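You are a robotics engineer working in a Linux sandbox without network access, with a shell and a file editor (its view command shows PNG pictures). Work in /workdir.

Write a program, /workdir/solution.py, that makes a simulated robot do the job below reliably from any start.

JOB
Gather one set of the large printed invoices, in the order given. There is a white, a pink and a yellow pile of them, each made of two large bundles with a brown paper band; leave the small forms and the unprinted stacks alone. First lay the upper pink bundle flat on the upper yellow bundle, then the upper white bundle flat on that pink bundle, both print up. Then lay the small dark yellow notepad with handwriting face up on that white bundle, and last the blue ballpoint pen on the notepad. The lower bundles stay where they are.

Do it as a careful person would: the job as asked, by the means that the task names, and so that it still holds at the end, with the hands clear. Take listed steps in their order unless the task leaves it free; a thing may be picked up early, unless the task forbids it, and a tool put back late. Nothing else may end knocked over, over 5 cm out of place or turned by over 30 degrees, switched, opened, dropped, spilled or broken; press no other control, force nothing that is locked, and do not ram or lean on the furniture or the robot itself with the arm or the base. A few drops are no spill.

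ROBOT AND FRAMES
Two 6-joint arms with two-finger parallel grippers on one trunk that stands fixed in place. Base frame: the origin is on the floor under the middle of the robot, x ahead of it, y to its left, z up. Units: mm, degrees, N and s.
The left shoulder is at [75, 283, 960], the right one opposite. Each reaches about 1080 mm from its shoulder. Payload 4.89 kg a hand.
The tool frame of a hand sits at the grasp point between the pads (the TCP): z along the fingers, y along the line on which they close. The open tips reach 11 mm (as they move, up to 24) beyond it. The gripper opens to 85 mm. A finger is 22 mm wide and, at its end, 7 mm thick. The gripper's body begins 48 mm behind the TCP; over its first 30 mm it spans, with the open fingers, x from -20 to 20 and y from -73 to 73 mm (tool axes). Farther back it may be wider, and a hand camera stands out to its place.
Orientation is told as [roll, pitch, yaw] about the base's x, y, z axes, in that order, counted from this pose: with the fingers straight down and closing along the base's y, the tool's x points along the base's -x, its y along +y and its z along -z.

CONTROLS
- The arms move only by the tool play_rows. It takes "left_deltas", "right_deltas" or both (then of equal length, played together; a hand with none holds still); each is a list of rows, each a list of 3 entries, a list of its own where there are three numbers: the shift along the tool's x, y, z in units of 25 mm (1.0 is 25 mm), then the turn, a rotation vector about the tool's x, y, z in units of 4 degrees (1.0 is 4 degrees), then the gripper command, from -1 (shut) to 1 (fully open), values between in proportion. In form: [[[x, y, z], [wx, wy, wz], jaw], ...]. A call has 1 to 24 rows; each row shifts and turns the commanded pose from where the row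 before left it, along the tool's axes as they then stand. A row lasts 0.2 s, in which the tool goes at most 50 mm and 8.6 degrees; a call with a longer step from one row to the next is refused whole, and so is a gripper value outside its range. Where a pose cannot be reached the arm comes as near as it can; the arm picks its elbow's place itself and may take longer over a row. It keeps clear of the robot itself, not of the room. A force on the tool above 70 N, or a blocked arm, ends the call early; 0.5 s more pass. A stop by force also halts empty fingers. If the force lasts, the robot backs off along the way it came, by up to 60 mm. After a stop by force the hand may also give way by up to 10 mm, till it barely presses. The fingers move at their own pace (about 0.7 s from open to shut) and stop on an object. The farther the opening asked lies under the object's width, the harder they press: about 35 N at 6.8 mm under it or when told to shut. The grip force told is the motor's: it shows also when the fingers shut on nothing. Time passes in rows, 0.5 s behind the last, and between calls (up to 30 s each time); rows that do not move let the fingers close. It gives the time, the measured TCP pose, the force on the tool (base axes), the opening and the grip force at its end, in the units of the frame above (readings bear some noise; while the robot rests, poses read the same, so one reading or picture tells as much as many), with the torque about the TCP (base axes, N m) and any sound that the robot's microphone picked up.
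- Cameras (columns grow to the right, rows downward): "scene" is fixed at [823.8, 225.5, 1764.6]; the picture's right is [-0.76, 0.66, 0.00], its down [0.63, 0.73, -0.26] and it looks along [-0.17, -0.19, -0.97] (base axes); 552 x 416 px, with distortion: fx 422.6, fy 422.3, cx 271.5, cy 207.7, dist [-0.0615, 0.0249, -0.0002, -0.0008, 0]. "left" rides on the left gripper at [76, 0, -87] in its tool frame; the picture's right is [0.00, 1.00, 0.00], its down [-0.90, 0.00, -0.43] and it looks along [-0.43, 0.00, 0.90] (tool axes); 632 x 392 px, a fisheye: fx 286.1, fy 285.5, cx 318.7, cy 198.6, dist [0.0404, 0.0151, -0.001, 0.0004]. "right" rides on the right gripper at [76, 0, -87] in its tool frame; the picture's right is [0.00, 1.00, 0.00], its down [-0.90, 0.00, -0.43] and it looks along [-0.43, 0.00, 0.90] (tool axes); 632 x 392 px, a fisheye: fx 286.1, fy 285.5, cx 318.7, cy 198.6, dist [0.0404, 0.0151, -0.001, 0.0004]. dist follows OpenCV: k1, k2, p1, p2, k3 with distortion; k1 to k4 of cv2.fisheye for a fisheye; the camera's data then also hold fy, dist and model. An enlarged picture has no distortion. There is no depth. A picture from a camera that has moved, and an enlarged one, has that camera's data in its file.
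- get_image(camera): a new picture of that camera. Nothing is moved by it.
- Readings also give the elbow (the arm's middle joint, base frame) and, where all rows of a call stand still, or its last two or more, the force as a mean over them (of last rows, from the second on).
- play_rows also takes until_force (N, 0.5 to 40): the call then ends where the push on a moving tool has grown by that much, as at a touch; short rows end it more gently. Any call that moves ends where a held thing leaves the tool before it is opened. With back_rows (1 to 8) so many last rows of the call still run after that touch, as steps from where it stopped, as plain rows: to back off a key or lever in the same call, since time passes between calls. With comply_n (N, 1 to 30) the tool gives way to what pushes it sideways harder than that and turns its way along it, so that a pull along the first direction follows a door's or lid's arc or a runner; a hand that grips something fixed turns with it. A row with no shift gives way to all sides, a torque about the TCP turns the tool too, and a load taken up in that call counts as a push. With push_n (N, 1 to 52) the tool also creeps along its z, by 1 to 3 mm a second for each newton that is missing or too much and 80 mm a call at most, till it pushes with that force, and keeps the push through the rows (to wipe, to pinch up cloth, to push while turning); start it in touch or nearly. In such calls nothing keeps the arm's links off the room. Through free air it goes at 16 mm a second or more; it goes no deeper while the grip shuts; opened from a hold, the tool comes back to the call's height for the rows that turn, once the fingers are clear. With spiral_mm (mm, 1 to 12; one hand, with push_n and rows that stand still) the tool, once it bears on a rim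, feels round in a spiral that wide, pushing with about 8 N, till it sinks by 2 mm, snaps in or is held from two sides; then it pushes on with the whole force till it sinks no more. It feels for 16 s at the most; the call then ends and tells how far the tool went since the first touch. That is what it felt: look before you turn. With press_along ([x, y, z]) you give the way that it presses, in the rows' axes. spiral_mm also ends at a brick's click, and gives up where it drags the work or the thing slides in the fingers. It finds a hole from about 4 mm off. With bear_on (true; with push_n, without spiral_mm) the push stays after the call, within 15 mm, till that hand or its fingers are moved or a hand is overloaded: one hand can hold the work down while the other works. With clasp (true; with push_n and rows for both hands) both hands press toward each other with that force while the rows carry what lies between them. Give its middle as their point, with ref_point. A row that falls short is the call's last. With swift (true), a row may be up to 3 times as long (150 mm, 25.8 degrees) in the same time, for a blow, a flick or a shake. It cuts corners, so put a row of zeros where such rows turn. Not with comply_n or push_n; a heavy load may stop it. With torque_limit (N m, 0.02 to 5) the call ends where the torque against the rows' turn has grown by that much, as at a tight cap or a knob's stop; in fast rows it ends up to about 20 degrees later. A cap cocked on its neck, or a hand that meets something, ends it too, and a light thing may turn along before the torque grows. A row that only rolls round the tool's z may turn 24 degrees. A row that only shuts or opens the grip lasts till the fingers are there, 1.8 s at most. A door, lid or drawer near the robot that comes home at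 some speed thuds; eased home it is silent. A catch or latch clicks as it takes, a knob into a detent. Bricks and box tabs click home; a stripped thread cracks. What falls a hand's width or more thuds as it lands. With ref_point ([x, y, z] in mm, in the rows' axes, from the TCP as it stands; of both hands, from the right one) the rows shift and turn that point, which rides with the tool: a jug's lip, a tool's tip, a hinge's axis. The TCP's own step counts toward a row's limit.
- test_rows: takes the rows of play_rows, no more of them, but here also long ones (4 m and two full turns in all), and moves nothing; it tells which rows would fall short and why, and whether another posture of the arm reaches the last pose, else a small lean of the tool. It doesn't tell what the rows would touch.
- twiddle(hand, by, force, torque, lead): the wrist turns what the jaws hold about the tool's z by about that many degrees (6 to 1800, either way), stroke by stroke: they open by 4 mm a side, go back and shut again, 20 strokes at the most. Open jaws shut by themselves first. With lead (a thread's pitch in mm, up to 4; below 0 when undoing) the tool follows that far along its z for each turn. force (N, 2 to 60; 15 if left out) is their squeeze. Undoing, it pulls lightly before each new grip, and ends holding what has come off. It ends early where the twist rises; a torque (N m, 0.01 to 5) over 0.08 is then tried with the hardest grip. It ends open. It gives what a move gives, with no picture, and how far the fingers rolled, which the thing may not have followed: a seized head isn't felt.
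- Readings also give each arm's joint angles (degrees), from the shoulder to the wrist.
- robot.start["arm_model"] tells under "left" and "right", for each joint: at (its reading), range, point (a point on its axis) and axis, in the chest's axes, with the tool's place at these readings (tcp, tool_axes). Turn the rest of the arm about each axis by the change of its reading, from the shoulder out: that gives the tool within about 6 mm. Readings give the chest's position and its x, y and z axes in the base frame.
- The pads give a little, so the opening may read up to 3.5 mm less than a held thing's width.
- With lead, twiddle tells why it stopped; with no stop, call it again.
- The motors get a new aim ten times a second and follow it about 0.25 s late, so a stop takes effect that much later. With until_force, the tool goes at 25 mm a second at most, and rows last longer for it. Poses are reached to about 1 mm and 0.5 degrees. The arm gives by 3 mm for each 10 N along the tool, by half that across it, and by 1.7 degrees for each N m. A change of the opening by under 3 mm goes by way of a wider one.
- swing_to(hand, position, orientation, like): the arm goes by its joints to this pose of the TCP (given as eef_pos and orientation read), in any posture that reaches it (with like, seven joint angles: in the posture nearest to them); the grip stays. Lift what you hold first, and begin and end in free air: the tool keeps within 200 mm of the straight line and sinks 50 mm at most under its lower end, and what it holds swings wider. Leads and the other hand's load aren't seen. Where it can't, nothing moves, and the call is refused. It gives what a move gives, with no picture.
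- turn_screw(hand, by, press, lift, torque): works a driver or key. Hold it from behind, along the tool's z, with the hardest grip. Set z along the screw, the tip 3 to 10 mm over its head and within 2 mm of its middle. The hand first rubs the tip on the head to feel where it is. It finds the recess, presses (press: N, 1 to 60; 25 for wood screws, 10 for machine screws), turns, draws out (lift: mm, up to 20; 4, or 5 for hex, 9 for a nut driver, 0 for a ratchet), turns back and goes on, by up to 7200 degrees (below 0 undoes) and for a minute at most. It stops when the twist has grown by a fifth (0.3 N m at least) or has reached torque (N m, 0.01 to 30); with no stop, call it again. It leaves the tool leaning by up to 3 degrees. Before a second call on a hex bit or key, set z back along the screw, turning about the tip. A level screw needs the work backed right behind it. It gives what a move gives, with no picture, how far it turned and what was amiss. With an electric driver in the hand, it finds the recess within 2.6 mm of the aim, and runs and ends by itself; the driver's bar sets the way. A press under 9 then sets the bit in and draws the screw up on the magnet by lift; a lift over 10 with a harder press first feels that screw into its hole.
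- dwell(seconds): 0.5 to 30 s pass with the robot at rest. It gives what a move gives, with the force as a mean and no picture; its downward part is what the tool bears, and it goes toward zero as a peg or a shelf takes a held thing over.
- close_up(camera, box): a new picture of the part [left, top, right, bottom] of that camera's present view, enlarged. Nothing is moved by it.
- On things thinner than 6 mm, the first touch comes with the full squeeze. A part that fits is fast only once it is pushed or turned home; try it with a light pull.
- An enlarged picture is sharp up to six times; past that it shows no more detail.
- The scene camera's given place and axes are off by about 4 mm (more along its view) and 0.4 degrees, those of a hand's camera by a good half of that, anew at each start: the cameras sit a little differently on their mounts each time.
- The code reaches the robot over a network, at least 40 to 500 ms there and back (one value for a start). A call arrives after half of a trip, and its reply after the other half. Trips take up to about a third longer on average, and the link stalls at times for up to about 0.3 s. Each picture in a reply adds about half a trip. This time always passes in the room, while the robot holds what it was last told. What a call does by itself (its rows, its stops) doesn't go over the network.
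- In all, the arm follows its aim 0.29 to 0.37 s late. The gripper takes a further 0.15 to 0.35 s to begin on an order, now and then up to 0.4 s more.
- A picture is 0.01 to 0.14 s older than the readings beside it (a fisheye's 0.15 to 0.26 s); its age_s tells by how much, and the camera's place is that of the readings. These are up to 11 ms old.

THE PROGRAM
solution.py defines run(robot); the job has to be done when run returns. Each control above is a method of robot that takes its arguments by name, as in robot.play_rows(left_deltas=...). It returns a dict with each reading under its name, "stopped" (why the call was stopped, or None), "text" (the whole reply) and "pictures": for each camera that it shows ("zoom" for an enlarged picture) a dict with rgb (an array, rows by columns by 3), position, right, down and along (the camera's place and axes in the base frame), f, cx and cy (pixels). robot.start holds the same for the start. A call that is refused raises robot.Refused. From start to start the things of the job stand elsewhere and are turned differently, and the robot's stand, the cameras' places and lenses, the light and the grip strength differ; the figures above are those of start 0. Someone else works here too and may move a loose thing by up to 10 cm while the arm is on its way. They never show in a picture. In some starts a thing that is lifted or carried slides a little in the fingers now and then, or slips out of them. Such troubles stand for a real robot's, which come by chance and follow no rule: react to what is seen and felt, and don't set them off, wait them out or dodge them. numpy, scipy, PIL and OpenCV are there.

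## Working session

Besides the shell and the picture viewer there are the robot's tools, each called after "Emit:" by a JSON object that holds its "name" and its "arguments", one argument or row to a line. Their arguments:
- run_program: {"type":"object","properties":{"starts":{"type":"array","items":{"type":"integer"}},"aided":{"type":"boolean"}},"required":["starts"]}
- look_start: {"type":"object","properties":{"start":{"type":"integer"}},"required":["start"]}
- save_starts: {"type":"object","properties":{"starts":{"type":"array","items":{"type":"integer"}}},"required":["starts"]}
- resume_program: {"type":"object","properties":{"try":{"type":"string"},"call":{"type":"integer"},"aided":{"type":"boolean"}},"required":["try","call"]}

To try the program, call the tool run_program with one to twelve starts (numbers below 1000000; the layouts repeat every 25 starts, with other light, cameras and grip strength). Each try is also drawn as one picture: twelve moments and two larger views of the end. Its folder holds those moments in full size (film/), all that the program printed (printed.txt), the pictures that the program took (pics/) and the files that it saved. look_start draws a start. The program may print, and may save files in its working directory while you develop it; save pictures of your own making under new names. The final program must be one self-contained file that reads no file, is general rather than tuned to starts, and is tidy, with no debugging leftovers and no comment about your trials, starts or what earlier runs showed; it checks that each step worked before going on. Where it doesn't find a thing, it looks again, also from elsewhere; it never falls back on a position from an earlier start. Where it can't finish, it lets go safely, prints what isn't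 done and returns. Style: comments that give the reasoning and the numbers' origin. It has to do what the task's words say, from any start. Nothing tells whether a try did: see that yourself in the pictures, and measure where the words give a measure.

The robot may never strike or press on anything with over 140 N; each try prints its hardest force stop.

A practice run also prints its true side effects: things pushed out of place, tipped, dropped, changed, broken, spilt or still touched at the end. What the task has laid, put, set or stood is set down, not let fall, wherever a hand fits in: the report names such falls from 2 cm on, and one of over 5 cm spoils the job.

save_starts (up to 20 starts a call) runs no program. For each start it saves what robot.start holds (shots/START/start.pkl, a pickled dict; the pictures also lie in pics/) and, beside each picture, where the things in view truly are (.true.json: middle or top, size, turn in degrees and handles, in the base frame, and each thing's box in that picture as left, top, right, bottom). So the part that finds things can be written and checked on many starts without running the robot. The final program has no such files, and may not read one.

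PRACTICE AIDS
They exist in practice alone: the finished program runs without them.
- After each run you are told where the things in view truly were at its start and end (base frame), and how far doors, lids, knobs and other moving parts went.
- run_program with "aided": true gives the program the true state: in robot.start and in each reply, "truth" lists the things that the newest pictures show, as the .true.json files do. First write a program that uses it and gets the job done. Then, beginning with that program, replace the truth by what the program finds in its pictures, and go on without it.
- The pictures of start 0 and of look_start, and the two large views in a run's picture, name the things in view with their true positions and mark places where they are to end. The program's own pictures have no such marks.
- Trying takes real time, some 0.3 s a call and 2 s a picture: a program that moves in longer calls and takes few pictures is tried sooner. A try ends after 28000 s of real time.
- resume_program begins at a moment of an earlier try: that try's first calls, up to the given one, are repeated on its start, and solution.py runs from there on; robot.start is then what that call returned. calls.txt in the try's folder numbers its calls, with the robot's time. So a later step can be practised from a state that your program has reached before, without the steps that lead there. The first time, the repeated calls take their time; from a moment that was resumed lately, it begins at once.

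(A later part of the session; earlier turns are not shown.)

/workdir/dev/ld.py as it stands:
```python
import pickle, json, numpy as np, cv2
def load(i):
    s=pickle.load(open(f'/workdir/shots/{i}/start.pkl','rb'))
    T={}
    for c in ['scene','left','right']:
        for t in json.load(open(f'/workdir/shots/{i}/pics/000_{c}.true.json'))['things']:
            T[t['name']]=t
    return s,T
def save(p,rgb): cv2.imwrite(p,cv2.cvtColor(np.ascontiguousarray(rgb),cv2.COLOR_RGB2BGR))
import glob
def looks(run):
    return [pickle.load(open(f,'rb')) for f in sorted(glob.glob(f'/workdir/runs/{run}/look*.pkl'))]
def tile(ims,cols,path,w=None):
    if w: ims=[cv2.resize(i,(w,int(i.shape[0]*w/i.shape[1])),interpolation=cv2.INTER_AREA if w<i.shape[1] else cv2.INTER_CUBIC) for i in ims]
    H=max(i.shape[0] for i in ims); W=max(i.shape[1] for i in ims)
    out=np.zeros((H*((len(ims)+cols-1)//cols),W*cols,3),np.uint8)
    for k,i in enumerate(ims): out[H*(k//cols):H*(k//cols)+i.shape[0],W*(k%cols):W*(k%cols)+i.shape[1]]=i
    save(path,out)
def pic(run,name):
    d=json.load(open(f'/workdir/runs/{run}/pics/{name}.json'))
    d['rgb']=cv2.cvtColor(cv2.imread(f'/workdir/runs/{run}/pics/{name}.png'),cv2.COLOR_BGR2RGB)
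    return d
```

```bash
cd /workdir; sed -n 1,330p dev/a_job.py
```

```text
# ---------------------------------------------------------------- the job

ATTEMPTS = 8
# Joint angles from the second on. For a level hand the wrist is flipped, to stay above the table.
LEVEL_POSTURE = [10, 0, 110, 90, -90, -90]
DOWN_POSTURE = [10, 0, 90, 100, 90, 0]
SET_STAND_OFF = 34.0        # TCP before a pile's edge at setting down: 24 mm of finger and 10 to spare


@dataclass(frozen=True)
class Handling:
    """How a flat thing is looked at and slid."""
    view: float         # camera distance at which it fills the part of the picture above the fingers
    push: float         # fingertip push that drags it but not what lies under it
    spread: float       # opening for sliding: wide enough to steer it, narrow enough to stay on it
    press_at: float     # how far behind its middle to press, so that it cannot tip over the edge
    jut: float          # how far it is slid out; its middle stays well behind the edge


def handling(kind):
    if kind.banded:
        return Handling(view=450, push=12, spread=85, press_at=0, jut=78)
    return Handling(view=330, push=6, spread=50, press_at=15, jut=40)


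@dataclass(frozen=True)
class Approach:
    """How the level hand comes up to the edge over which a thing juts out."""
    stand_off: float    # TCP before that edge at the pinch, to keep the lower finger off what is below
    opening: float      # opening on the way in
    dips: tuple         # nose-down angles on the way in; they keep the wrist off the robot's stand
    lift: float         # how far the thing is lifted at least
    headroom: float     # carrying height over the place where it goes


# The piles lie at the table's edge, so the hand stays in front of them and can carry low.
AT_A_PILE = Approach(stand_off=44, opening=50, dips=(36, 20), lift=14, headroom=14)
# Farther back the whole hand, some 50 mm in radius, must pass over them.
BEHIND_THE_PILES = Approach(stand_off=37, opening=24, dips=(0, 0), lift=25, headroom=65)


class Job:
    def __init__(self, robot):
        self.robot = robot
        readings = dict(robot.start)
        self.arms = [Arm(robot, readings, hand) for hand in ("left", "right")]
        self.guide, self.carrier = self.arms
        self.picture = None     # the newest picture from a hand
        self.places = {}        # where each thing was last seen, felt or put
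        self.piles = {}         # each pile as it stood at first
        self.left_behind = []   # lower bundles that have come to light; they look like the upper ones
        self.supports = []      # the flat things that others can lie on, with their heights
        self.tried_grips = []   # where the pen has been gripped so far
        self.set_down = None    # the thing last set down; one that only fell into its place is laid again

    # ------------------------------------------------------------ moving about

    def parking_pose(self, arm, level):
        """The guide waits straight ahead of its shoulder, whose housing is then least in the way of
        a level hand. The other arm waits turned outward, clear of all the guide's views."""
        azimuth = 0.0 if arm is self.guide else 40.0 * arm.sign
        position = arm.base + turn("z", azimuth) @ np.array([500.0, -60.0 * arm.sign, 150.0])
        return position, arm.lying_level(azimuth, 45) if level else pointing_down(azimuth)

    def park(self, arm):
        arm.travel(*self.parking_pose(arm, arm.is_level))

    def set_posture(self, arm, level):
        self.park(arm)
        if arm.is_level != level:
            like = [arm.read("joint angles")[0]] + (LEVEL_POSTURE if level else DOWN_POSTURE)
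            arm.swing(*self.parking_pose(arm, level), like)
            arm.is_level = level

    def make_guide(self, arm):
        if arm is not self.guide:
            self.set_posture(arm, level=False)
            self.guide, self.carrier = self.carrier, self.guide
            self.park(self.carrier)

    def check_hold(self, arm, kind):
        """The pads give by up to 3.5 mm."""
        if not kind.thickness - 3.5 < arm.read("grip_width") < kind.thickness + 4:
            raise Trouble(f"the {kind.name} is not in the hand")

    def pinch(self, arm, kind):
        self.set_down = None
        arm.set_jaws(0.0)
        self.check_hold(arm, kind)

    def withdraw(self):
        """After a mishap: set down what a hand still holds, let go and get clear."""
        for arm in self.arms:
            try:
                if arm.opening == 0:
                    if arm.read("grip_width") > 2:
                        arm.feel(arm.aim - UP * 130, 5.0)
                    arm.set_jaws(30.0)
                if arm.is_level and arm.aim[2] < TRAVEL_HEIGHT - 20:
                    azimuth = bearing(arm.aim_axes[:, 2])
                    dipped = arm.lying_level(azimuth, AT_A_PILE.dips[0])
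                    arm.move(arm.aim - heading(azimuth) * 55 + UP * 8, dipped, opening=50.0, speed=60)
            except Trouble as trouble:
                print(trouble)
            try:
                arm.move(flat(arm.aim) + UP * max(arm.aim[2], TRAVEL_HEIGHT), speed=100)
                self.park(arm)
            except Trouble as trouble:
                print(trouble)

    # ------------------------------------------------------------ looking

    def snap(self, camera):
        return Picture(order(self.robot, "get_image", camera=camera)["pictures"][camera], camera != "scene")

    def look(self, point, distance, roll=0.0):
        """Picture a point with the guide's camera, from as nearly above as the arm's reach allows.
        The point is put 10 degrees off the tool's axis, midway between the fingers and the
        picture's upper edge."""
        arm = self.guide
        for tilt in range(0, 60, 5):
            axes = pointing_down(arm.toward(point), tilt) @ turn("z", roll)
            position = point - axes @ (turn("y", -10) @ UP * distance + CAMERA_ON_HAND)
            if arm.reaches(position, axes):
                break
        arm.travel(position, axes, min(TRAVEL_HEIGHT, position[2]), opening=85.0)
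        self.picture = self.snap(arm.hand)
        return self.picture

    def spot(self, picture, kind, centre, radius):
        """The thing near a point in one picture, or None."""
        if kind is PEN:
            pen = find_pen(picture, flat(centre) + UP * self.pen_height(centre), radius)
            return pen and replace(pen, top=picture.at_height(pen.top, self.pen_height(pen.top)))
        for slab in find_slabs(picture, kind, centre, radius):
            if not any(norm(flat(slab.top - lower.top)) < 20 and slab.top[2] < lower.top[2] + 7
                       for lower in self.left_behind):
                return slab
        return None

    def places_to_look(self, kind):
        """Points to look at, each with a roll of the hand: where the thing was last, also from two
        other sides (glare and what hides it change), where the scene camera sees it, then all
        over the desk."""
        last = self.places.get(kind)
        if last:
            yield from ((last.top, roll) for roll in (0, 60, -60))
        self.park(self.guide)
        scene = self.snap("scene")
        sure = self.spot(scene, kind, WORK_MIDDLE, 600)
        if sure:
            yield from ((sure.top, roll) for roll in (0, 60))
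        elif kind is not PEN:
            yield from ((slab.top, 0) for _, slab in likely_slabs(scene, kind, WORK_MIDDLE, 600)[:2])
        for roll in (0, 70):
            for y in (130, -130, 390, -390):
                for x in (130, -100):
                    yield WORK_MIDDLE + np.array([x, y, 0]), roll

    def locate(self, kind):
        """Find the thing with the guide's camera, and look again until it is where the look was aimed."""
        distance = handling(kind).view
        for point, roll in self.places_to_look(kind):
            try:
                found = self.spot(self.look(point, distance, roll), kind, point, 190)
                for _ in range(3):
                    if found and norm(found.top - point) > 20:
                        point = found.top
                        found = self.spot(self.look(point, distance, roll), kind, point, 130)
            except Trouble as trouble:
                print(trouble)
                continue
            if found:
                self.places[kind] = found
                return found
        raise Trouble(f"the {kind.name} is nowhere to be seen")

    def survey(self):
        """Find the three piles and share out the work between the arms."""
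        first_picture = Picture(self.robot.start["pictures"]["scene"], False)
        for arm in self.arms:
            self.park(arm)
        for kind in (WHITE, YELLOW, PINK):
            self.places[kind] = self.piles[kind] = (self.spot(first_picture, kind, WORK_MIDDLE, 600)
                                                    or self.locate(kind))
        # A level hand cannot work close to its own shoulder, so the farther arm carries.
        self.make_guide(self.arms[int(self.piles[WHITE].top[1] + self.piles[YELLOW].top[1] < 0)])
        self.set_posture(self.carrier, level=True)
        for kind in (WHITE, PINK, YELLOW):
            # The scene camera is good to 20 mm. Beyond that, the upper bundle has been moved since
            # and no longer tells where its pile is.
            if norm(flat(self.locate(kind).top - self.piles[kind].top)) < 30:
                self.piles[kind] = self.places[kind]
            else:
                self.piles[kind] = self.piles[kind].at_height(self.places[kind].top[2])
        self.supports = [self.places[YELLOW]]

    # ------------------------------------------------------------ bundles and notepad

    def slide(self, kind, slab, goal, seen_twice=False):
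        """Drag the thing toward the goal with two fingertips. Returns it as it is then seen to lie."""
        arm, way = self.guide, handling(kind)
        start = slab.top + slab.axis * way.press_at
        end = flat(goal.top) + UP * start[2] + goal.axis * way.press_at
        end += (end - start) * 2 / max(norm(end - start), 10)       # the arm's give costs 2 mm
        for tilt in range(0, 50, 5):
            axes = pointing_down(arm.toward(start), tilt)
            # A tilted finger, 22 mm wide, touches with a corner.
            offset = UP * 11 * np.sin(np.radians(tilt)) - axes[:, 2] * tip_reach(way.spread)
            if all(arm.reaches(point + offset + UP * up, axes) for point in (start, end) for up in (0, 170)):
                break
        arm.travel(start + offset + UP * 32, axes, opening=way.spread, exact=True)
        if not arm.feel(start + offset - UP * 24, 3.0, speed=25):
            raise Trouble(f"the fingers did not meet the {kind.name}")
        height = (arm.position - offset)[2]
        # If it has been moved since the look, the planned stroke might drag it over the edge.
        if not seen_twice and has_moved(self.picture, self.snap(arm.hand), slab.at_height(height)):
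            arm.move(arm.aim + UP * 25, speed=100)
            seen = self.locate(kind)
            return seen if norm(flat(seen.top - slab.top)) > 10 else self.slide(kind, seen, goal, seen_twice=True)
        arm.aim = flat(start + offset) + UP * arm.position[2]
        twist = turn("z", wrap(goal.yaw - slab.yaw, 180))
        arm.rub(flat(end + twist @ offset) + UP * arm.aim[2], twist @ axes, way.push)
        self.places[kind] = goal.at_height(height)
        arm.move(arm.aim + UP * 25, speed=100)
        # The felt height is better than the seen one, and in a slanted view it betters the place too.
        slab = self.locate(kind)
        if abs(slab.top[2] - height) < 12:
            self.places[kind] = replace(slab, top=self.picture.at_height(slab.top, height))
        return self.places[kind]

    def support_of(self, kind, slab):
        """What the thing lies on, over whose front edge it can be made to jut out, and the approach."""
        if kind is NOTEPAD:
            for stack in find_slabs(self.picture, BLANK_STACK, slab.top - UP * kind.thickness, 190, 0):
                if stack.covers(slab.top):
                    return stack, BEHIND_THE_PILES
        pile = min(self.piles.values(), key=lambda pile: norm(flat(pile.top - slab.top)))
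        # A thing that has slipped from the hand may lie across the gap between two piles.
        if not replace(pile, width=pile.width + 80).covers(slab.top):
            raise Trouble(f"the {kind.name} lies where no finger can get under it")
        return pile, AT_A_PILE

    def slide_out(self, kind, slab):
        """Make the thing jut out toward the robot. Returns it, how far it juts out, and the approach."""
        way, (support, _) = handling(kind), self.support_of(kind, slab)
        for _ in range(4):
            # Square to the edge, and within the support's width.
            play = (support.width - kind.width) / 2 + 5
            aside = np.clip((slab.top - support.top) @ support.side, -play, play)
            top = support.front + support.side * aside + support.axis * (kind.depth / 2 - way.jut)
            slab = self.slide(kind, slab, replace(slab, top=top, yaw=support.yaw))
            support, approach = self.support_of(kind, slab)
            jut = (support.front - slab.front) @ support.axis
            if abs(jut - way.jut) < 0.12 * way.jut and abs(wrap(slab.yaw - support.yaw, 180)) < 4:
                lower = support.at_height(slab.top[2] - kind.thickness)
                if not any(other.covers(lower.top) for other in self.supports):
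                    self.supports.append(lower)
                    self.left_behind += [lower] * kind.banded
                return slab, jut, approach
        raise Trouble(f"the {kind.name} does not slide out")

    def way_in(self, grip, yaw, slant, depth, dips):
        """Three poses of the level hand, from clear of an edge to a grip that deep behind it."""
        arm, azimuth = self.carrier, yaw + slant
        back = heading(azimuth) / np.cos(np.radians(slant))
        # The tips reach 24 mm beyond the TCP. A dipped hand has drawn the lower one back already,
        # but must rise to keep the upper one off the paper.
        clear = grip - back * (depth + 24) + UP * 8 if dips[0] else grip - back * (depth + 40)
        return [(clear, arm.lying_level(azimuth, dips[0])),
                (grip - back * 8, arm.lying_level(azimuth, dips[1])), (grip, arm.lying_level(azimuth))]

    def plan_carry(self, grip, release, yaws, depth, height, way):
        """The level hand's slant, its way in to the grip and its way out from the release. Coming
        in from the arm's own side keeps the wrist off its singular pose and off the robot's
        stand; a plan that would also work 6 mm nearer to the robot is preferred."""
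        arm = self.carrier
        at = lambda pose, z: (flat(pose[0]) + UP * z, pose[1])
        for margins, slant in product(((6, 0), (0,)), -arm.sign * np.array([15, 25, 30, 20, 35, 0])):
            inward = self.way_in(grip, yaws[0], slant, depth, way.dips)
            outward = self.way_in(release, yaws[1], slant, depth, AT_A_PILE.dips)[::-1]
            path = [at(inward[0], TRAVEL_HEIGHT), *inward, at(inward[2], height),
                    at(outward[0], height), *outward, at(outward[2], TRAVEL_HEIGHT)]
            if all(arm.can_follow([(position - heading(0) * margin, axes) for position, axes in path])
                   for margin in margins):
                return slant, inward, outward
        raise Trouble("the level hand has no way to carry")

    def carry(self, kind, slab, jut, way, target):
        """Pinch the part that juts out, and set the thing down on the target, jutting out again."""
        arm = self.carrier
        depth = jut - way.stand_off
        grip = slab.front + slab.axis * depth - UP * kind.thickness / 2
        release = target.front - target.axis * SET_STAND_OFF + UP * kind.thickness / 2
        height = max(grip[2] + way.lift, release[2] + way.headroom)
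        self.park(self.guide)
        slant, inward, outward = self.plan_carry(grip, release, (slab.yaw, target.yaw), depth, height, way)

        arm.travel(*inward[0], opening=way.opening, exact=True)
        if arm.feel(inward[1][0], 6.0, inward[1][1], speed=25) or arm.feel(grip, 6.0, inward[2][1], speed=25):
            if norm(arm.position - grip) > 6:
                raise Trouble(f"something is in the way at the {kind.name}")
            arm.move(flat(arm.aim - slab.axis * 2) + UP * grip[2], inward[2][1], speed=25)
        self.pinch(arm, kind)
        try:
            arm.move(flat(grip) + UP * height, inward[2][1], speed=40, exact=True)
            arm.move(flat(release) + UP * height, outward[0][1], speed=100)
            arm.move(release + UP * 8, speed=40, exact=True)
            self.check_hold(arm, kind)
            if not arm.feel(release - UP * 14, 5.0, speed=12):
                raise Trouble(f"there is nothing under the {kind.name} to set it on")
        finally:
            yaw = bearing(arm.axes[:, 2]) - slant
            top = arm.position + heading(yaw) * (kind.depth / 2 - depth) + UP * kind.thickness / 2
            self.places[kind] = replace(slab, top=top, yaw=yaw)
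        self.set_down = kind
        arm.set_jaws(30.0)
        lift = UP * (arm.aim[2] - release[2])
        arm.follow([(position + lift, axes) for position, axes in outward[1:]], opening=50.0, speed=60)
        self.park(arm)

    def slide_home(self, kind, slab, target):
        """Square the thing on the target, and check that it lies directly on it."""
        for _ in range(4):
            if norm(flat(slab.top - target.top)) < 5 and abs(wrap(slab.yaw - target.yaw, 180)) < 2.5:
                break
            slab = self.slide(kind, slab, replace(slab, top=target.top, yaw=target.yaw))
        if norm(flat(slab.top - target.top)) > 15 or abs(slab.top[2] - kind.thickness - target.top[2]) > 8:
```

```bash
cd /workdir; sed -n 330,520p dev/a_job.py
```

```text
        if norm(flat(slab.top - target.top)) > 15 or abs(slab.top[2] - kind.thickness - target.top[2]) > 8:
            raise Trouble(f"the {kind.name} does not lie flat and square")

    def lay_flat(self, kind, under):
        target = self.places[under]
        slab = self.locate(kind)
        if self.set_down is not kind or not target.covers(slab.top):
            self.carry(kind, *self.slide_out(kind, slab), target)
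            slab = self.locate(kind)
        self.slide_home(kind, slab, target)
        self.supports.append(self.places[kind])

    # ------------------------------------------------------------ the pen

    def pen_height(self, point):
        """Height of the axis of a pen that lies at the point."""
        table = np.mean([lower.top[2] for lower in self.left_behind]) - PINK.thickness
        return max([table] + [slab.top[2] for slab in self.supports if slab.covers(point)]) + PEN.thickness / 2

    def inspect_pen(self):
        """Look from three sides. That shows the room round the pen, and the errors of the camera's
        mount, which turn with the hand, largely cancel in the mean."""
        pen = self.locate(PEN)
        pictures, sightings = [self.picture], [pen]
        for roll in (-80, 80):
            pictures.append(self.look(pen.top, 250, roll))
            sightings.append(self.spot(self.picture, PEN, pen.top, 30))
        sightings = [seen for seen in sightings if seen and norm(seen.top - pen.top) < 10]
        pen = replace(pen, top=np.mean([seen.top for seen in sightings], axis=0),
                      yaw=pen.yaw + np.mean([wrap(seen.yaw - pen.yaw, 180) for seen in sightings]))
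        return pen, Room(pictures, pen, self.supports)

    def pen_release(self, along, tilt, notepad, height):
        """The pose that lays a pen so held on the notepad's middle, as nearly lengthwise as the
        arm reaches, or None."""
        for askew, lean, end in product((0, 10, -10, 20, -20, 30, -30, 40, -40), (0, 12, -12), (90, -90)):
            pen = Slab(notepad.top + UP * PEN.thickness / 2, notepad.yaw + end + askew, PEN.depth, PEN.width)
            position, axes = pen_grip(pen, along, tilt, lean)
            if self.guide.reaches(flat(position) + UP * height, axes):
                return position, axes
        return None

    def pen_grips(self, pen, room, height):
        """The grips in reach as (cost, pose, along, tilt), the one with the most room first. Where
        there is room anyway, an upright grip near the middle is preferred. Beyond 40 mm from the
        middle a pad may pinch the conical tip and shoot the pen away; beyond a lean of 12 degrees
        the upper finger would no longer reach below the pen's widest part."""
        grips = []
        for end, along, tilt, lean in product((0, 180), range(-40, 41, 8), range(-40, 41, 5), (0, 6, -6, 12, -12)):
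            position, axes = pen_grip(replace(pen, yaw=pen.yaw + end), along, tilt, lean)
            if self.guide.reaches(flat(position) + UP * height, axes):
                cost = room.crowding(position, axes) + 0.003 * abs(along) + 0.002 * abs(tilt) + 0.002 * lean ** 2
                cost += sum(np.exp(-norm(position - tried) / 12) for tried in self.tried_grips) / 4
                grips.append((cost, (position, axes), along, tilt))
        if not grips:
            raise Trouble("the pen is out of reach")
        return sorted(grips, key=lambda grip: grip[0])

    def pen_route(self, grip, release, notepad, height):
        """Up, over the flat piles to 250 mm beside the notepad, and from there down a slope. A pen
        that slips on that way lands where it can be picked up, and does not fall far onto the stack."""
        position, axes = release
        beside = position + notepad.side * np.clip((grip[0] - position) @ notepad.side, -250, 250)
        return self.guide.route(grip, (flat(beside) + UP * height, axes), height) + [(position + UP * 10, axes)]

    def plan_pen(self, pen, room, notepad, height):
        """The best grip from which the arm gets to the notepad, and its release."""
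        arm = self.guide
        for _, grip, along, tilt in self.pen_grips(pen, room, height)[:200]:
            release = self.pen_release(along, tilt, notepad, height)
            if release and arm.can_follow(arm.route((arm.aim, arm.aim_axes), grip, height)
                                          + self.pen_route(grip, release, notepad, height)):
                return grip, release
        raise Trouble("the hand cannot reach both the pen and the notepad")

    def plan_nudge(self, pen, room, height):
        """The stroke that leads to the best grip, 20 mm aside or up to 120 mm lengthwise, with the
        pose for pressing on the pen's crest; or None where no stroke promises a better grip.
        Turned across the pen, the hand is 40 mm wide, not 130, so it gets in close beside a wall."""
        cost_after = lambda stroke: self.pen_grips(replace(pen, top=pen.top + stroke), room, height)[0][0]
        length, parts = plane(pen.top, pen.yaw, PEN.depth / 2, 0, 5.0), np.linspace(0.5, 1, 5)[:, None]
        strokes = [way * line for line in (pen.side * 20, pen.axis * 40, pen.axis * 80, pen.axis * 120)
                   for way in (1, -1)]
        plans = [(cost_after(0) - 0.1, None)]
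        for stroke in strokes:
            if room.clearance(length + parts * stroke).min() < PEN.width / 2 + 2:
                continue
            # Aside it rolls half as far as the finger goes, so it begins 4 mm ahead of the fingertip's middle.
            crest = pen.top + UP * PEN.thickness - pen.side * (stroke @ pen.side) / 5
            presses = [(max(room.crowding(position + stroke * part, axes) for part in (0, 0.5, 1)) + 0.01 * abs(lean),
                        position, axes)
                       for end, tilt, lean in product((90, -90), (-10, 0, 10), range(-35, 36, 5))
                       for position, axes in [pen_grip(replace(pen, top=crest, yaw=pen.yaw + end), 0, tilt, lean)]
                       if all(self.guide.reaches(flat(position + stroke * part) + UP * height, axes) for part in (0, 1))]
            if presses:
                _, position, axes = min(presses, key=lambda press: press[0])
                plans.append((cost_after(stroke) + 0.002 * norm(stroke), (stroke, position, axes)))
        return min(plans, key=lambda plan: plan[0])[1]

    def nudge_pen(self, stroke, position, axes, height):
        """Move the pen under the shut fingertips. It is 10 mm thick: a touch 5 mm early is
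        something else, and 8 mm late the fingers have missed it."""
        arm = self.guide
        arm.travel(flat(position) + UP * height, axes, height, opening=4.0, exact=True)
        if arm.feel(position - UP * 10, 2.5, speed=25) and -8 < arm.position[2] - position[2] < 5:
            arm.aim = flat(position) + UP * arm.position[2]
            arm.rub(arm.aim + stroke, axes, 4.0)
        arm.move(flat(arm.aim) + UP * height, speed=60)

    def pen_is_laid(self, pen, notepad):
        return notepad.covers(pen.top, -25) and notepad.covers([pen.front, 2 * pen.top - pen.front], 12).all()

    def lay_pen(self, _, under):
        notepad, pen = self.places[under], self.locate(PEN)
        if self.set_down is PEN and self.pen_is_laid(pen, notepad):
            return
        # The pen goes in one hand all the way; take the arm whose longer reach is the shorter.
        arm = min(self.arms, key=lambda arm: max(norm(flat(end.top - arm.base)) for end in (pen, notepad)))
        self.make_guide(arm)
        # The tips reach 24 mm beyond the TCP; they keep 25 mm over all that the pen may swing across.
        height = 49 + max(slab.top[2] for slab in self.supports
                          if slab.covers(notepad.top) or slab.covers(pen.top, 120))
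        for nudges_left in (3, 2, 1, 0):
            pen, room = self.inspect_pen()
            grip, release = self.plan_pen(pen, room, notepad, height)
            # The fingers need their opening's 5 mm a side, and the camera may be 3 mm off.
            nudge = nudges_left and room.gaps(*grip).min() < 8 and self.plan_nudge(pen, room, height)
            if not nudge:
                break
            self.nudge_pen(*nudge, height)
        position, axes = grip
        self.tried_grips.append(position)       # should the step be begun again, another grip is tried

        arm.travel(flat(position) + UP * height, axes, height, opening=PEN_OPENING, exact=True)
        arm.feel(position - UP * 5, 3.0, speed=25)
        if arm.position[2] > position[2] + 5:
            raise Trouble("the fingers do not get down to the pen")
        # The lower finger of a leaning hand rises as it shuts by 5 mm; the hand follows it down.
        arm.aim = flat(position) + UP * (arm.position[2] - 5 * abs(axes[2, 1]))
        self.pinch(arm, PEN)
        try:
            lift, *onward = self.pen_route(grip, release, notepad, height)
            arm.move(*lift, speed=60)
            arm.follow(onward, speed=130, exact=True)
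            self.check_hold(arm, PEN)
            if not arm.feel(release[0] - UP * 8, 2.5, speed=12):
                raise Trouble("there is nothing under the pen to set it on")
        finally:
            middle = arm.position + arm.axes @ axes.T @ (pen.top - position)
            self.places[PEN] = replace(pen, top=flat(middle) + UP * self.pen_height(middle))
        self.set_down = PEN
        arm.aim = arm.aim + UP
        arm.set_jaws(30.0)
        arm.move(arm.aim + UP * 60, speed=60)
        if not self.pen_is_laid(self.locate(PEN), self.locate(under)):
            raise Trouble("the pen does not lie on the notepad")

    # ------------------------------------------------------------ all together

    def persist(self, action, *arguments):
        """Each step begins by looking, so after a mishap it can simply be begun again."""
        for _ in range(ATTEMPTS):
            try:
                return action(*arguments)
            except Trouble as trouble:
                print(trouble)
                self.withdraw()
        raise Trouble(f"no success in {ATTEMPTS} attempts")


def run(robot):
    job = Job(robot)
    steps = [(job.lay_flat, PINK, YELLOW), (job.lay_flat, WHITE, PINK),
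             (job.lay_flat, NOTEPAD, WHITE), (job.lay_pen, PEN, NOTEPAD)]
    try:
        job.persist(job.survey)
        while steps:
            job.persist(*steps[0])
            steps.pop(0)
        job.withdraw()
        print("The set is gathered.")
    except Trouble as trouble:
        print(f"Stopped: {trouble}. Not done:",
              "; ".join(f"{kind.name} on {under.name}" for _, kind, under in steps))
```

```bash
cd /workdir; cat dev/a_pen.py dev/a_pic.py
```

```text
# ---------------------------------------------------------------- the pen and the room round it

PEN = Kind("pen", (), 137, 10, 10)      # its slab is the level plane through its axis
PEN_OPENING = 20.0          # leaves 5 mm a side, twice the hand camera's usual error


def pen_poses(picture, centre, yaws, radius, step):
    """For each yaw the best place for the pen, with how well it matches. From its middle, the
    pale blue barrel runs from -52 to 19 mm, a yellow ring to 41 and the deep blue end to 68.
    Each blue part must be bluer than the ground on both sides of it."""
    for yaw in yaws:
        points = plane(centre, yaw, radius + 70, radius + 20, step)
        rgb, seen = picture.sample(points)
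        red, blue, _ = tints(rgb)
        blueness = np.maximum(blue - red + 0.1, 0) * seen
        score = np.minimum(box_mean(np.maximum(-blue, 0), step, 18, 8, 30) / 0.3, 1) ** 2
        for along, length, contrast in ((-35, 34, 0.3), (0, 34, 0.3), (55, 26, 1.0)):
            strips = [box_mean(blueness, step, length, 8, along, across) for across in (0, -12, 12)]
            score *= np.maximum(strips[0] - np.maximum(strips[1], strips[2]), 0) / contrast
        best = np.unravel_index(score.argmax(), score.shape)
        yield score[best] ** (1 / 3), Slab(points[best], yaw, PEN.depth, PEN.width)


def find_pen(picture, centre, radius):
    """The pen within about the radius of a point at the height of its axis, or None."""
    _, pen = max(pen_poses(picture, centre, range(-180, 180, 5), radius, 2.5), key=lambda pair: pair[0])
    score, pen = max(pen_poses(picture, pen.top, pen.yaw + np.arange(-6, 6.1), 8, 0.7), key=lambda pair: pair[0])
    return pen if score > 0.3 else None


def bare_ground(picture, pen, points, step):
    """Which grid points show the pen or the smooth ground that is all of a piece with that round it."""
    rgb, seen = picture.sample(points)
    colours = ndimage.gaussian_filter(np.dstack(tints(rgb)), (1.2 / step, 1.2 / step, 0))
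    on_pen = pen.covers(points, 6)
    beside = pen.covers(points, 16) & ~on_pen
    usual = np.median(colours[beside], axis=0)
    slope = np.linalg.norm(np.gradient(colours * [3, 3, 1], step, axis=(0, 1)), axis=(0, -1))
    alike = seen & (np.abs(colours - usual) < [0.08, 0.12, 0.9]).all(axis=-1) & (slope < 0.035)
    labels, _ = ndimage.label(ndimage.binary_opening(alike, iterations=2))
    ground = np.isin(labels, labels[beside]) & (labels > 0)
    # The slope test eats some 2 mm off the ground along each edge; give that back.
    return ndimage.binary_dilation(ground, iterations=round(2 / step)) | on_pen


# The nearly shut hand in tool axes, from the middle of its fingertips, as level sections of 7 x 7
# points: (x of the middle, distance back, half size along x and y). The last is the camera.
HAND = np.array([[(middle + x * half_x, y * half_y, -back) for x in np.linspace(-1, 1, 7) for y in np.linspace(-1, 1, 7)]
                 for middle, back, half_x, half_y in
                 [(0, 0, 11, 17), (0, 19, 14, 22), (0, 37, 16, 22), (0, 50, 20, 41), (0, 62, 20, 49),
                  (0, 74, 20, 57), (0, 87, 20, 65), (0, 102, 38, 65), (76, 95, 25, 25)]])


class Room:
    """The free space round the pen. A point is free if some camera saw bare ground through it;
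    all else counts as solid, up to the height of the tallest thing known."""
    STEP, HALF = 3.0, 180.0

    def __init__(self, pictures, pen, known):
        floor = pen.top[2] - PEN.thickness / 2
        centre = flat(pen.top) + UP * floor
        columns = plane(centre, 0, self.HALF, self.HALF, self.STEP)
        levels = np.arange(0, 150, self.STEP)
        voxels = columns[:, :, None] + levels[:, None] * UP
        free = np.zeros(voxels.shape[:3], bool)
        fine, wide = 1.0, 300.0
        for picture in pictures:
            ground = bare_ground(picture, pen, plane(centre, 0, wide, wide, fine), fine)
            cells = (picture.at_height(voxels, floor) - centre + wide) / fine
            free |= ndimage.map_coordinates(ground, [cells[..., 0], cells[..., 1]], order=0)
        tallest = max(slab.top[2] for slab in known) - floor + 5
        heights = np.minimum(np.cumprod(~free, axis=2).sum(axis=2) * self.STEP, tallest)
        for slab in sorted(known, key=lambda slab: slab.top[2]):
            heights[slab.covers(columns, 4)] = slab.top[2] - floor
        solid = levels + self.STEP / 2 < heights[..., None]
        self.origin = voxels[0, 0, 0]
        self.distance = (ndimage.distance_transform_edt(~solid, self.STEP)
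                         - ndimage.distance_transform_edt(solid, self.STEP))

    def clearance(self, points):
        """How far points are from anything solid; below 0 inside it."""
        cells = np.moveaxis(points - self.origin, -1, 0) / self.STEP
        return ndimage.map_coordinates(self.distance, cells, order=1, mode="nearest")

    def gaps(self, position, axes):
        """The clearance of each section of the hand."""
        return self.clearance(position + axes[:, 2] * tip_reach(PEN.width) + HAND @ axes.T).min(axis=1)

    def crowding(self, position, axes):
        """How tight the room is for the hand: each of its sections adds 1 where it touches
        something, a tenth at 12 mm from it, and steeply more where it reaches into it."""
        return float(np.exp(-self.gaps(position, axes) / 5).sum())


def pen_grip(pen, along, tilt, lean):
    """TCP pose that pinches the pen that far from its middle, tilted along the pen and leaning
    round it, with the lowest corner of the fingertips (22 mm wide, 24 across both) on the ground."""
    rolled = Rotation.from_rotvec(pen.axis * lean, degrees=True).as_matrix()
    axes = rolled @ pointing_down(pen.yaw, tilt)
    rise = 11 * abs(axes[2, 0]) + 12 * abs(axes[2, 1]) - PEN.thickness / 2
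    tips = pen.top + pen.axis * along + rolled[:, 2] * rise / rolled[2, 2]
    return tips - axes[:, 2] * tip_reach(PEN.width), axes


# ---------------------------------------------------------------- pictures

class Picture:
    """A camera's picture, white-balanced, with the means to sample it at points in space."""

    def __init__(self, data, on_hand):
        self.data, self.on_hand = data, on_hand
        self.position = np.array(data["position"], float)
        self.frame = np.array([data["right"], data["down"], data["along"]], float)
        # The table and the white paper are the commonest bright and nearly grey colour of any
        # view, so that colour is made white. What is brighter still is cut off at the level where
        # the first channel clips, which keeps overexposed paper white too.
        rgb = np.asarray(data["rgb"], np.float32) / 255
        red, blue, light = tints(rgb[::2, ::2].reshape(-1, 3))
        counts, edges, _ = np.histogram2d(red, blue, 31, [[-0.155, 0.155]] * 2, weights=np.exp(3 * light))
        peak = np.unravel_index(ndimage.gaussian_filter(counts, 2.0).argmax(), counts.shape)
        gains = np.exp([-edges[peak[0]] - 0.005, 0.0, -edges[peak[1]] - 0.005]).astype(np.float32)
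        self.rgb = np.minimum(rgb * gains, gains.min()) / np.float32(np.percentile(np.exp(light), 85))

    def project(self, points):
        """Columns and rows of points, and whether the camera has them in view."""
        x, y, z = np.moveaxis((points - self.position) @ self.frame.T, -1, 0)
        x, y = x / np.maximum(z, 1.0), y / np.maximum(z, 1.0)
        radius = np.hypot(x, y) + 1e-9
        k, model = self.data.get("dist"), self.data.get("model")
        u, v = x, y
        if model == "fisheye":
            angle = np.arctan(radius)
            scale = angle * np.polyval([k[3], k[2], k[1], k[0], 1], angle ** 2) / radius
            u, v = x * scale, y * scale
        elif k is not None:
            scale = np.polyval([k[4], k[1], k[0], 1], radius ** 2)
            u = x * scale + 2 * k[2] * x * y + k[3] * (radius ** 2 + 2 * x * x)
            v = y * scale + 2 * k[3] * x * y + k[2] * (radius ** 2 + 2 * y * y)
        column = self.data["f"] * u + self.data["cx"]
        row = self.data.get("fy", self.data["f"]) * v + self.data["cy"]
        rows, columns = self.rgb.shape[:2]
        seen = (z > 1) & (radius < 1.6) & (column > 1) & (column < columns - 2) & (row > 1) & (row < rows - 2)
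        if self.on_hand:
            # The open fingers fill the view from 7 degrees below its axis on, but for the gap
            # between them (from the camera's place on the hand and the fingers' size).
            seen &= (y < 0.12) | ((np.abs(x) < 0.29) & (y < 0.6))
        return column, row, seen

    def sample(self, points):
        """Colours at a two-dimensional array of points, and which of them are in view."""
        column, row, seen = self.project(points)
        return cv2.remap(self.rgb, column.astype(np.float32), row.astype(np.float32), cv2.INTER_LINEAR,
                         borderMode=cv2.BORDER_REPLICATE), seen

    def at_height(self, points, z):
        """Where the lines of sight through points meet the height z."""
        return self.position + (points - self.position) * (self.position[2] - z) / (self.position[2] - points[..., 2:])


def plane(centre, yaw, half_depth, half_width, step):
    """A level grid of points round a centre; its first index runs along the yaw."""
    along, across = (step * np.arange(-round(half / step), round(half / step) + 1) for half in (half_depth, half_width))
    return centre + along[:, None, None] * heading(yaw) + across[None, :, None] * heading(yaw + 90)


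def tints(rgb):
    """Red against green, blue against green and brightness, as logarithms: the first two do not
    change with shade or exposure."""
    logs = np.log(rgb + 0.02)
    return logs[..., 0] - logs[..., 1], logs[..., 2] - logs[..., 1], logs[..., 1]
```

```bash
cd /workdir; cat dev/x2.py dev/z_inj.py dev/inj_plans.txt dev/z_log.py dev/mkres.py dev/mkpen.py dev/mk.sh
```

```text
# offline: the nudge plan at the inspections of given runs
from x1 import *
np.set_printoptions(precision=1,suppress=True)
for run in sys.argv[1:]:
    for k,(s,pen,pics,sup,pad,hand) in enumerate(inspections(run)):
        if k>4: break
        room=Room(pics,pen,sup); job=Job(R(s)); job.guide=job.arms[hand=='right']
        t=time.time(); g=job.pen_grips(pen,room,888)[0]; gap=room.gaps(*g[1]).min()
        n=job.plan_nudge(pen,room,888) if gap<8 else 'no need'
        txt=n if not isinstance(n,tuple) else 'stroke %s z%s gaps %s'%(n[0],n[2][:,2],[round(room.gaps(n[1]+n[0]*p,n[2]).min()) for p in (0,1)])
        print(run,k,pen.top.round(),round(pen.yaw),'cost %.2f gap %.0f'%(g[0],gap),txt,'%.1fs'%(time.time()-t),flush=True)

# ======== dev fault injection
import os
_PLANS=eval(open('/workdir/dev/inj_plans.txt').read())
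_P={}
_i2=Job.__init__
def _i3(self,robot):
    _i2(self,robot)
    k=0
    while True:
        try: os.mkdir('/tmp/inj/%d'%k); break
        except FileExistsError: k+=1
    _P.update({a:list(b) for a,b in _PLANS[k%len(_PLANS)].items()}); print('PLAN',k,_P)
Job.__init__=_i3
_pi=Job.pinch
def _pin(self,arm,kind): _S['kind']=kind.name.split()[0]; return _pi(self,arm,kind)
Job.pinch=_pin
_fo=Arm.follow
def _fol(self,poses,**o):
    far=[p for p in poses if norm(flat(p[0]-self.aim))>60]
    if self.opening==0 and far and _P.get(_S.get('kind')):
        f=_P[_S['kind']].pop(0); p,ax=far[0]
        tw=Rotation.from_matrix(self.aim_axes.T@ax).as_rotvec()
        _fo(self,[(self.aim+(p-self.aim)*f,self.aim_axes@Rotation.from_rotvec(tw*f).as_matrix())],speed=100)
        self.opening=30.0
        if self.is_level:
            self.rest(2); self._play([(self.aim-self.aim_axes[:,2]*d,self.aim_axes) for d in (45,65,65)])
        else: self.rest(3)
        self.opening=0.0; self.rest(4)
        raise Trouble('INJECTED drop of %s at %.2f %s'%(_S['kind'],f,self.position))
    return _fo(self,poses,**o)
Arm.follow=_fol
[dict(pen=[0.7,0.6,0.9]),
 dict(pen=[0.76,0.5,0.9]),
 dict(pen=[0.2,0.55,0.4]),
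 dict(pen=[0.62,0.3,0.5])]


# ======== dev logging (not part of the final program)
import builtins, time as _time
np.set_printoptions(precision=1,suppress=True,linewidth=250)
_S={}
def _log(*a):
    with open('log.txt','a') as f: builtins.print('%.0f'%_S['rd']['clock'] if _S else '',*a,file=f)
def print(*a):
    _log('PRINT',*a); builtins.print(*a)
def _f(v):
    if isinstance(v,Slab): return 'S(%s %.1f)'%(v.top,v.yaw)
    if isinstance(v,Kind): return v.name
    if isinstance(v,Arm): return v.hand
    if isinstance(v,(tuple,list)): return '('+', '.join(_f(x) for x in v)+')'
    if isinstance(v,np.ndarray): return str(v) if v.ndim==1 else 'z%s'%(v[:,2].round(2).tolist())
    if isinstance(v,(float,np.floating)): return '%.1f'%v
    if isinstance(v,(Picture,Room,Approach)): return ''
    return str(v)
def _wrap(cls,name,extra=None):
    fn=getattr(cls,name)
    def w(self,*a,**k):
        try: r=fn(self,*a,**k)
        except Trouble as e: _log(name,_f(a),'!!',e); raise
        _log(name,_f(a),'->',_f(r),extra(self) if extra else ''); return r
    setattr(cls,name,w)
_st=lambda A:'%s p%s F%s M%s w%.1f'%(A.hand,A.position,A.read('force'),A.read('moment').round(2).tolist(),A.read('grip_width'))
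for _n in ('spot','slide','support_of','slide_out','plan_carry','carry','slide_home','inspect_pen','plan_pen','plan_nudge','withdraw'): _wrap(Job,_n)
_wrap(Job,'check_hold',lambda J:' | '.join(_st(A) for A in J.arms if A.opening==0))
for _n in ('feel','set_jaws','rub'): _wrap(Arm,_n,_st)
_init=Job.__init__
def _i(self,robot): _init(self,robot); _S['rd']=self.arms[0].readings
Job.__init__=_i
_fe=fit_edges
def fit_edges(*a):
    r=_fe(*a); _log('    fit',a[1].name,'%.2f'%r[0],_f(r[1])); return r
_pl=Arm._play
def _p(self,poses,**o):
    r=_pl(self,poses,**o)
    if r and 'until_force' not in o: _log('STOPPED',r,_st(self),self.readings['text'][:300])
    return r
Arm._play=_p
_pp=Job.plan_pen
def _ppg(self,pen,room,*n):
    r=_pp(self,pen,room,*n); _log('crowding %.2f gap %.0f'%(room.crowding(*r[0]),room.gaps(*r[0]).min())); return r
Job.plan_pen=_ppg
_hm=has_moved
def has_moved(*a):
    r=_hm(*a); _log('has_moved',r); return r
# generic resume harness:  mkres.py START FILE  (FILE holds the body of run(); job, S(), sh are there)
import sys,numpy as np,subprocess,textwrap
from ld import *
i=int(sys.argv[1]); s,T=load(i%25)
sh=np.array(T['yellow notepad']['centre'][:2])-[925,51]
subprocess.run(['/workdir/dev/mk.sh'])
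am={h:{k:np.array(v).tolist() for k,v in m.items()} for h,m in s['arm_model'].items()}
open('/workdir/solution.py','a').write(f'''
def run(robot):
    robot.start.update(robot.dwell(seconds=0.5)); robot.start['arm_model']={{h:{{k:np.array(v) for k,v in m.items()}} for h,m in {am}.items()}}
    robot.start['chest position']=np.array([0,0,960.])
    job=Job(robot); sh=np.array({sh.tolist()}+[0])
    S=lambda p,y,k:Slab(np.array(p,float),y,k.depth,k.width)
'''+textwrap.indent(open(sys.argv[2]).read(),'    '))
# resume harness for the pen step:  mkpen.py START  (call = left arm just swung to down posture)
import sys,pickle,numpy as np,subprocess
from ld import *
i=int(sys.argv[1]); s,T=load(i%25)
sh=np.array(T['yellow notepad']['centre'][:2])-[925,51]
subprocess.run(['/workdir/dev/mk.sh'])
am={h:{k:np.array(v).tolist() for k,v in m.items()} for h,m in s['arm_model'].items()}
open('/workdir/solution.py','a').write(f'''
def run(robot):
    robot.start.update(robot.dwell(seconds=0.5)); robot.start['arm_model']={{h:{{k:np.array(v) for k,v in m.items()}} for h,m in {am}.items()}}
    robot.start['chest position']=np.array([0,0,960.])
    job=Job(robot); sh=np.array({sh.tolist()}+[0])
    S=lambda p,y,k:Slab(np.array(p)+sh,y,k.depth,k.width)
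    job.left_behind=[S([697,14,772],1,PINK),S([700,240,772.5],0,PINK)]
    job.places[NOTEPAD]=S([690,-260,811.6],-4.5,NOTEPAD)
    job.supports=job.left_behind+[S([688,-261,806],-5,PINK),S([1000,1,839],1.5,BLANK_STACK),job.places[NOTEPAD]]
    job.places[PEN]=Slab(np.array({T['blue ballpoint pen']['centre']}),0,137,10)
    job.park(job.carrier)
    job.persist(job.lay_pen,PEN,NOTEPAD)
    job.withdraw()
''')
#!/bin/bash
# mk.sh [final]
cd /workdir/dev; cat a_base.py a_pic.py a_see.py a_pen.py a_job.py > ../solution.py; [ "$1" = final ] || cat z_log.py >> ../solution.py
python -m py_compile ../solution.py && rm -rf ../__pycache__
```

```bash
cd /workdir/dev; cat x1.py; ./mk.sh final; cp ../solution.py /tmp/sol.py; time python x2.py 023_start7 2>&1 | tail
```

```text
# offline: room and grips at every inspect_pen of given runs
import sys,re,os,time; sys.path.insert(0,'/tmp'); sys.path.insert(0,'/workdir/dev')
from ld import *
import sol; from sol import *
def inspections(run):
    L=open(f'/workdir/runs/{run}/log.txt').read().split('\n')
    start=int(run.split('start')[1]); s,T=load(start%25)
    sh=np.array(list(np.array(T['yellow notepad']['centre'][:2])-[925,51])+[0])
    S=lambda p,y,k:Slab(np.array(p)+sh,y,k.depth,k.width)
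    pad=S([690,-260,811.6],-4.5,NOTEPAD)
    sup=[S([697,14,772],1,PINK),S([700,240,772.5],0,PINK),S([688,-261,806],-5,PINK),S([1000,1,839],1.5,BLANK_STACK),pad]
    calls=[l.split() for l in open(f'/workdir/runs/{run}/calls.txt') if l[0].isdigit()]
    shots=[float(c[1]) for c in calls if c[3]=='get_image']
    names=sorted(f[:-4] for f in os.listdir(f'/workdir/runs/{run}/pics') if f.endswith('.png') and not f.startswith('000'))
    assert len(shots)==len(names)
    for l in L:
        if ' inspect_pen ' in l and '->' in l:
            t=float(l.split()[0]); a=[float(x) for x in re.findall(r'-?\d+\.?\d*',l.split('->')[1])]
            ns=[n for n,tt in zip(names,shots) if tt<t+0.6][-3:]
            pen=Slab(np.array(a[:3]),a[3],137,10)
            yield s,pen,[Picture(pic(run,n),True) for n in ns],sup,pad,ns[0].split('_')[1]
class R:
    def __init__(s,st): s.start=st
def best(arm,room,pen):
    out=[]
    for end,along,tilt,lean in product((0,180),range(-40,41,8),range(-40,41,5),(0,6,-6,12,-12)):
        p,ax=pen_grip(replace(pen,yaw=pen.yaw+end),along,tilt,lean)
        if arm.reaches(flat(p)+UP*888,ax):
            c=room.crowding(p,ax); out.append((c+0.003*abs(along)+0.002*abs(tilt)+0.002*lean**2,c,along,tilt,lean,p,ax))
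    b=min(out,key=lambda o:o[0]); p,ax=b[-2:]
    pts=p+ax[:,2]*tip_reach(10)+HAND@ax.T
    g=ndimage.map_coordinates(room.distance,np.moveaxis(pts-room.origin,-1,0)/room.STEP,order=1,mode='nearest').min(axis=1)
    return b[1],g
if __name__=='__main__':
  ims=[]
  for run in sys.argv[1:]:
    for k,(s,pen,pics,sup,pad,hand) in enumerate(inspections(run)):
        if k>2: break
        room=Room(pics,pen,sup); arm=Arm(R(s),dict(s),hand)
        c,g=best(arm,room,pen); txt=''
        for way in (1,-1):
            q=replace(pen,top=pen.top+pen.side*way*12)
            pts=plane(pen.top+pen.side*way*15,pen.yaw,60,0,5)
            free=ndimage.map_coordinates(room.distance,np.moveaxis(pts-room.origin,-1,0)/room.STEP,order=1,mode='nearest').min()
            txt+=' | dy%+.0f c%.2f free%.0f'%((q.top-pen.top)[1],best(arm,room,q)[0],free)
        print(run,k,pen.top.round(),'c%.2f'%c,g.round().astype(int).tolist(),txt,flush=True)
        if k==0:
            h=(room.distance<0).sum(axis=2)*3; im=cv2.applyColorMap(np.uint8(np.clip(h*3,0,255))[::-1,::-1],cv2.COLORMAP_VIRIDIS)[...,::-1].copy()
            im=cv2.resize(im,None,fx=2.5,fy=2.5,interpolation=0); cv2.putText(im,run,(5,15),0,0.5,(255,0,0),1); ims.append(im)
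  tile(ims,4,'/tmp/t1.png')
023_start7 0 [976. 132. 766.] 0 cost 1.66 gap 2 stroke [ 0. 20.  0.] z[ 0.3 -0.2 -1. ] gaps [7, 19] 1.5s
023_start7 1 [977. 143. 766.] 0 cost 0.72 gap 8 no need 0.3s
023_start7 2 [914.  17. 766.] -80 cost 21.67 gap -11 None 0.5s
023_start7 3 [914.  17. 766.] -80 cost 21.57 gap -11 None 0.3s
023_start7 4 [914.  17. 766.] -80 cost 21.57 gap -11 None 0.4s
real	0m7.629s
user	0m7.226s
sys	0m0.443s
```

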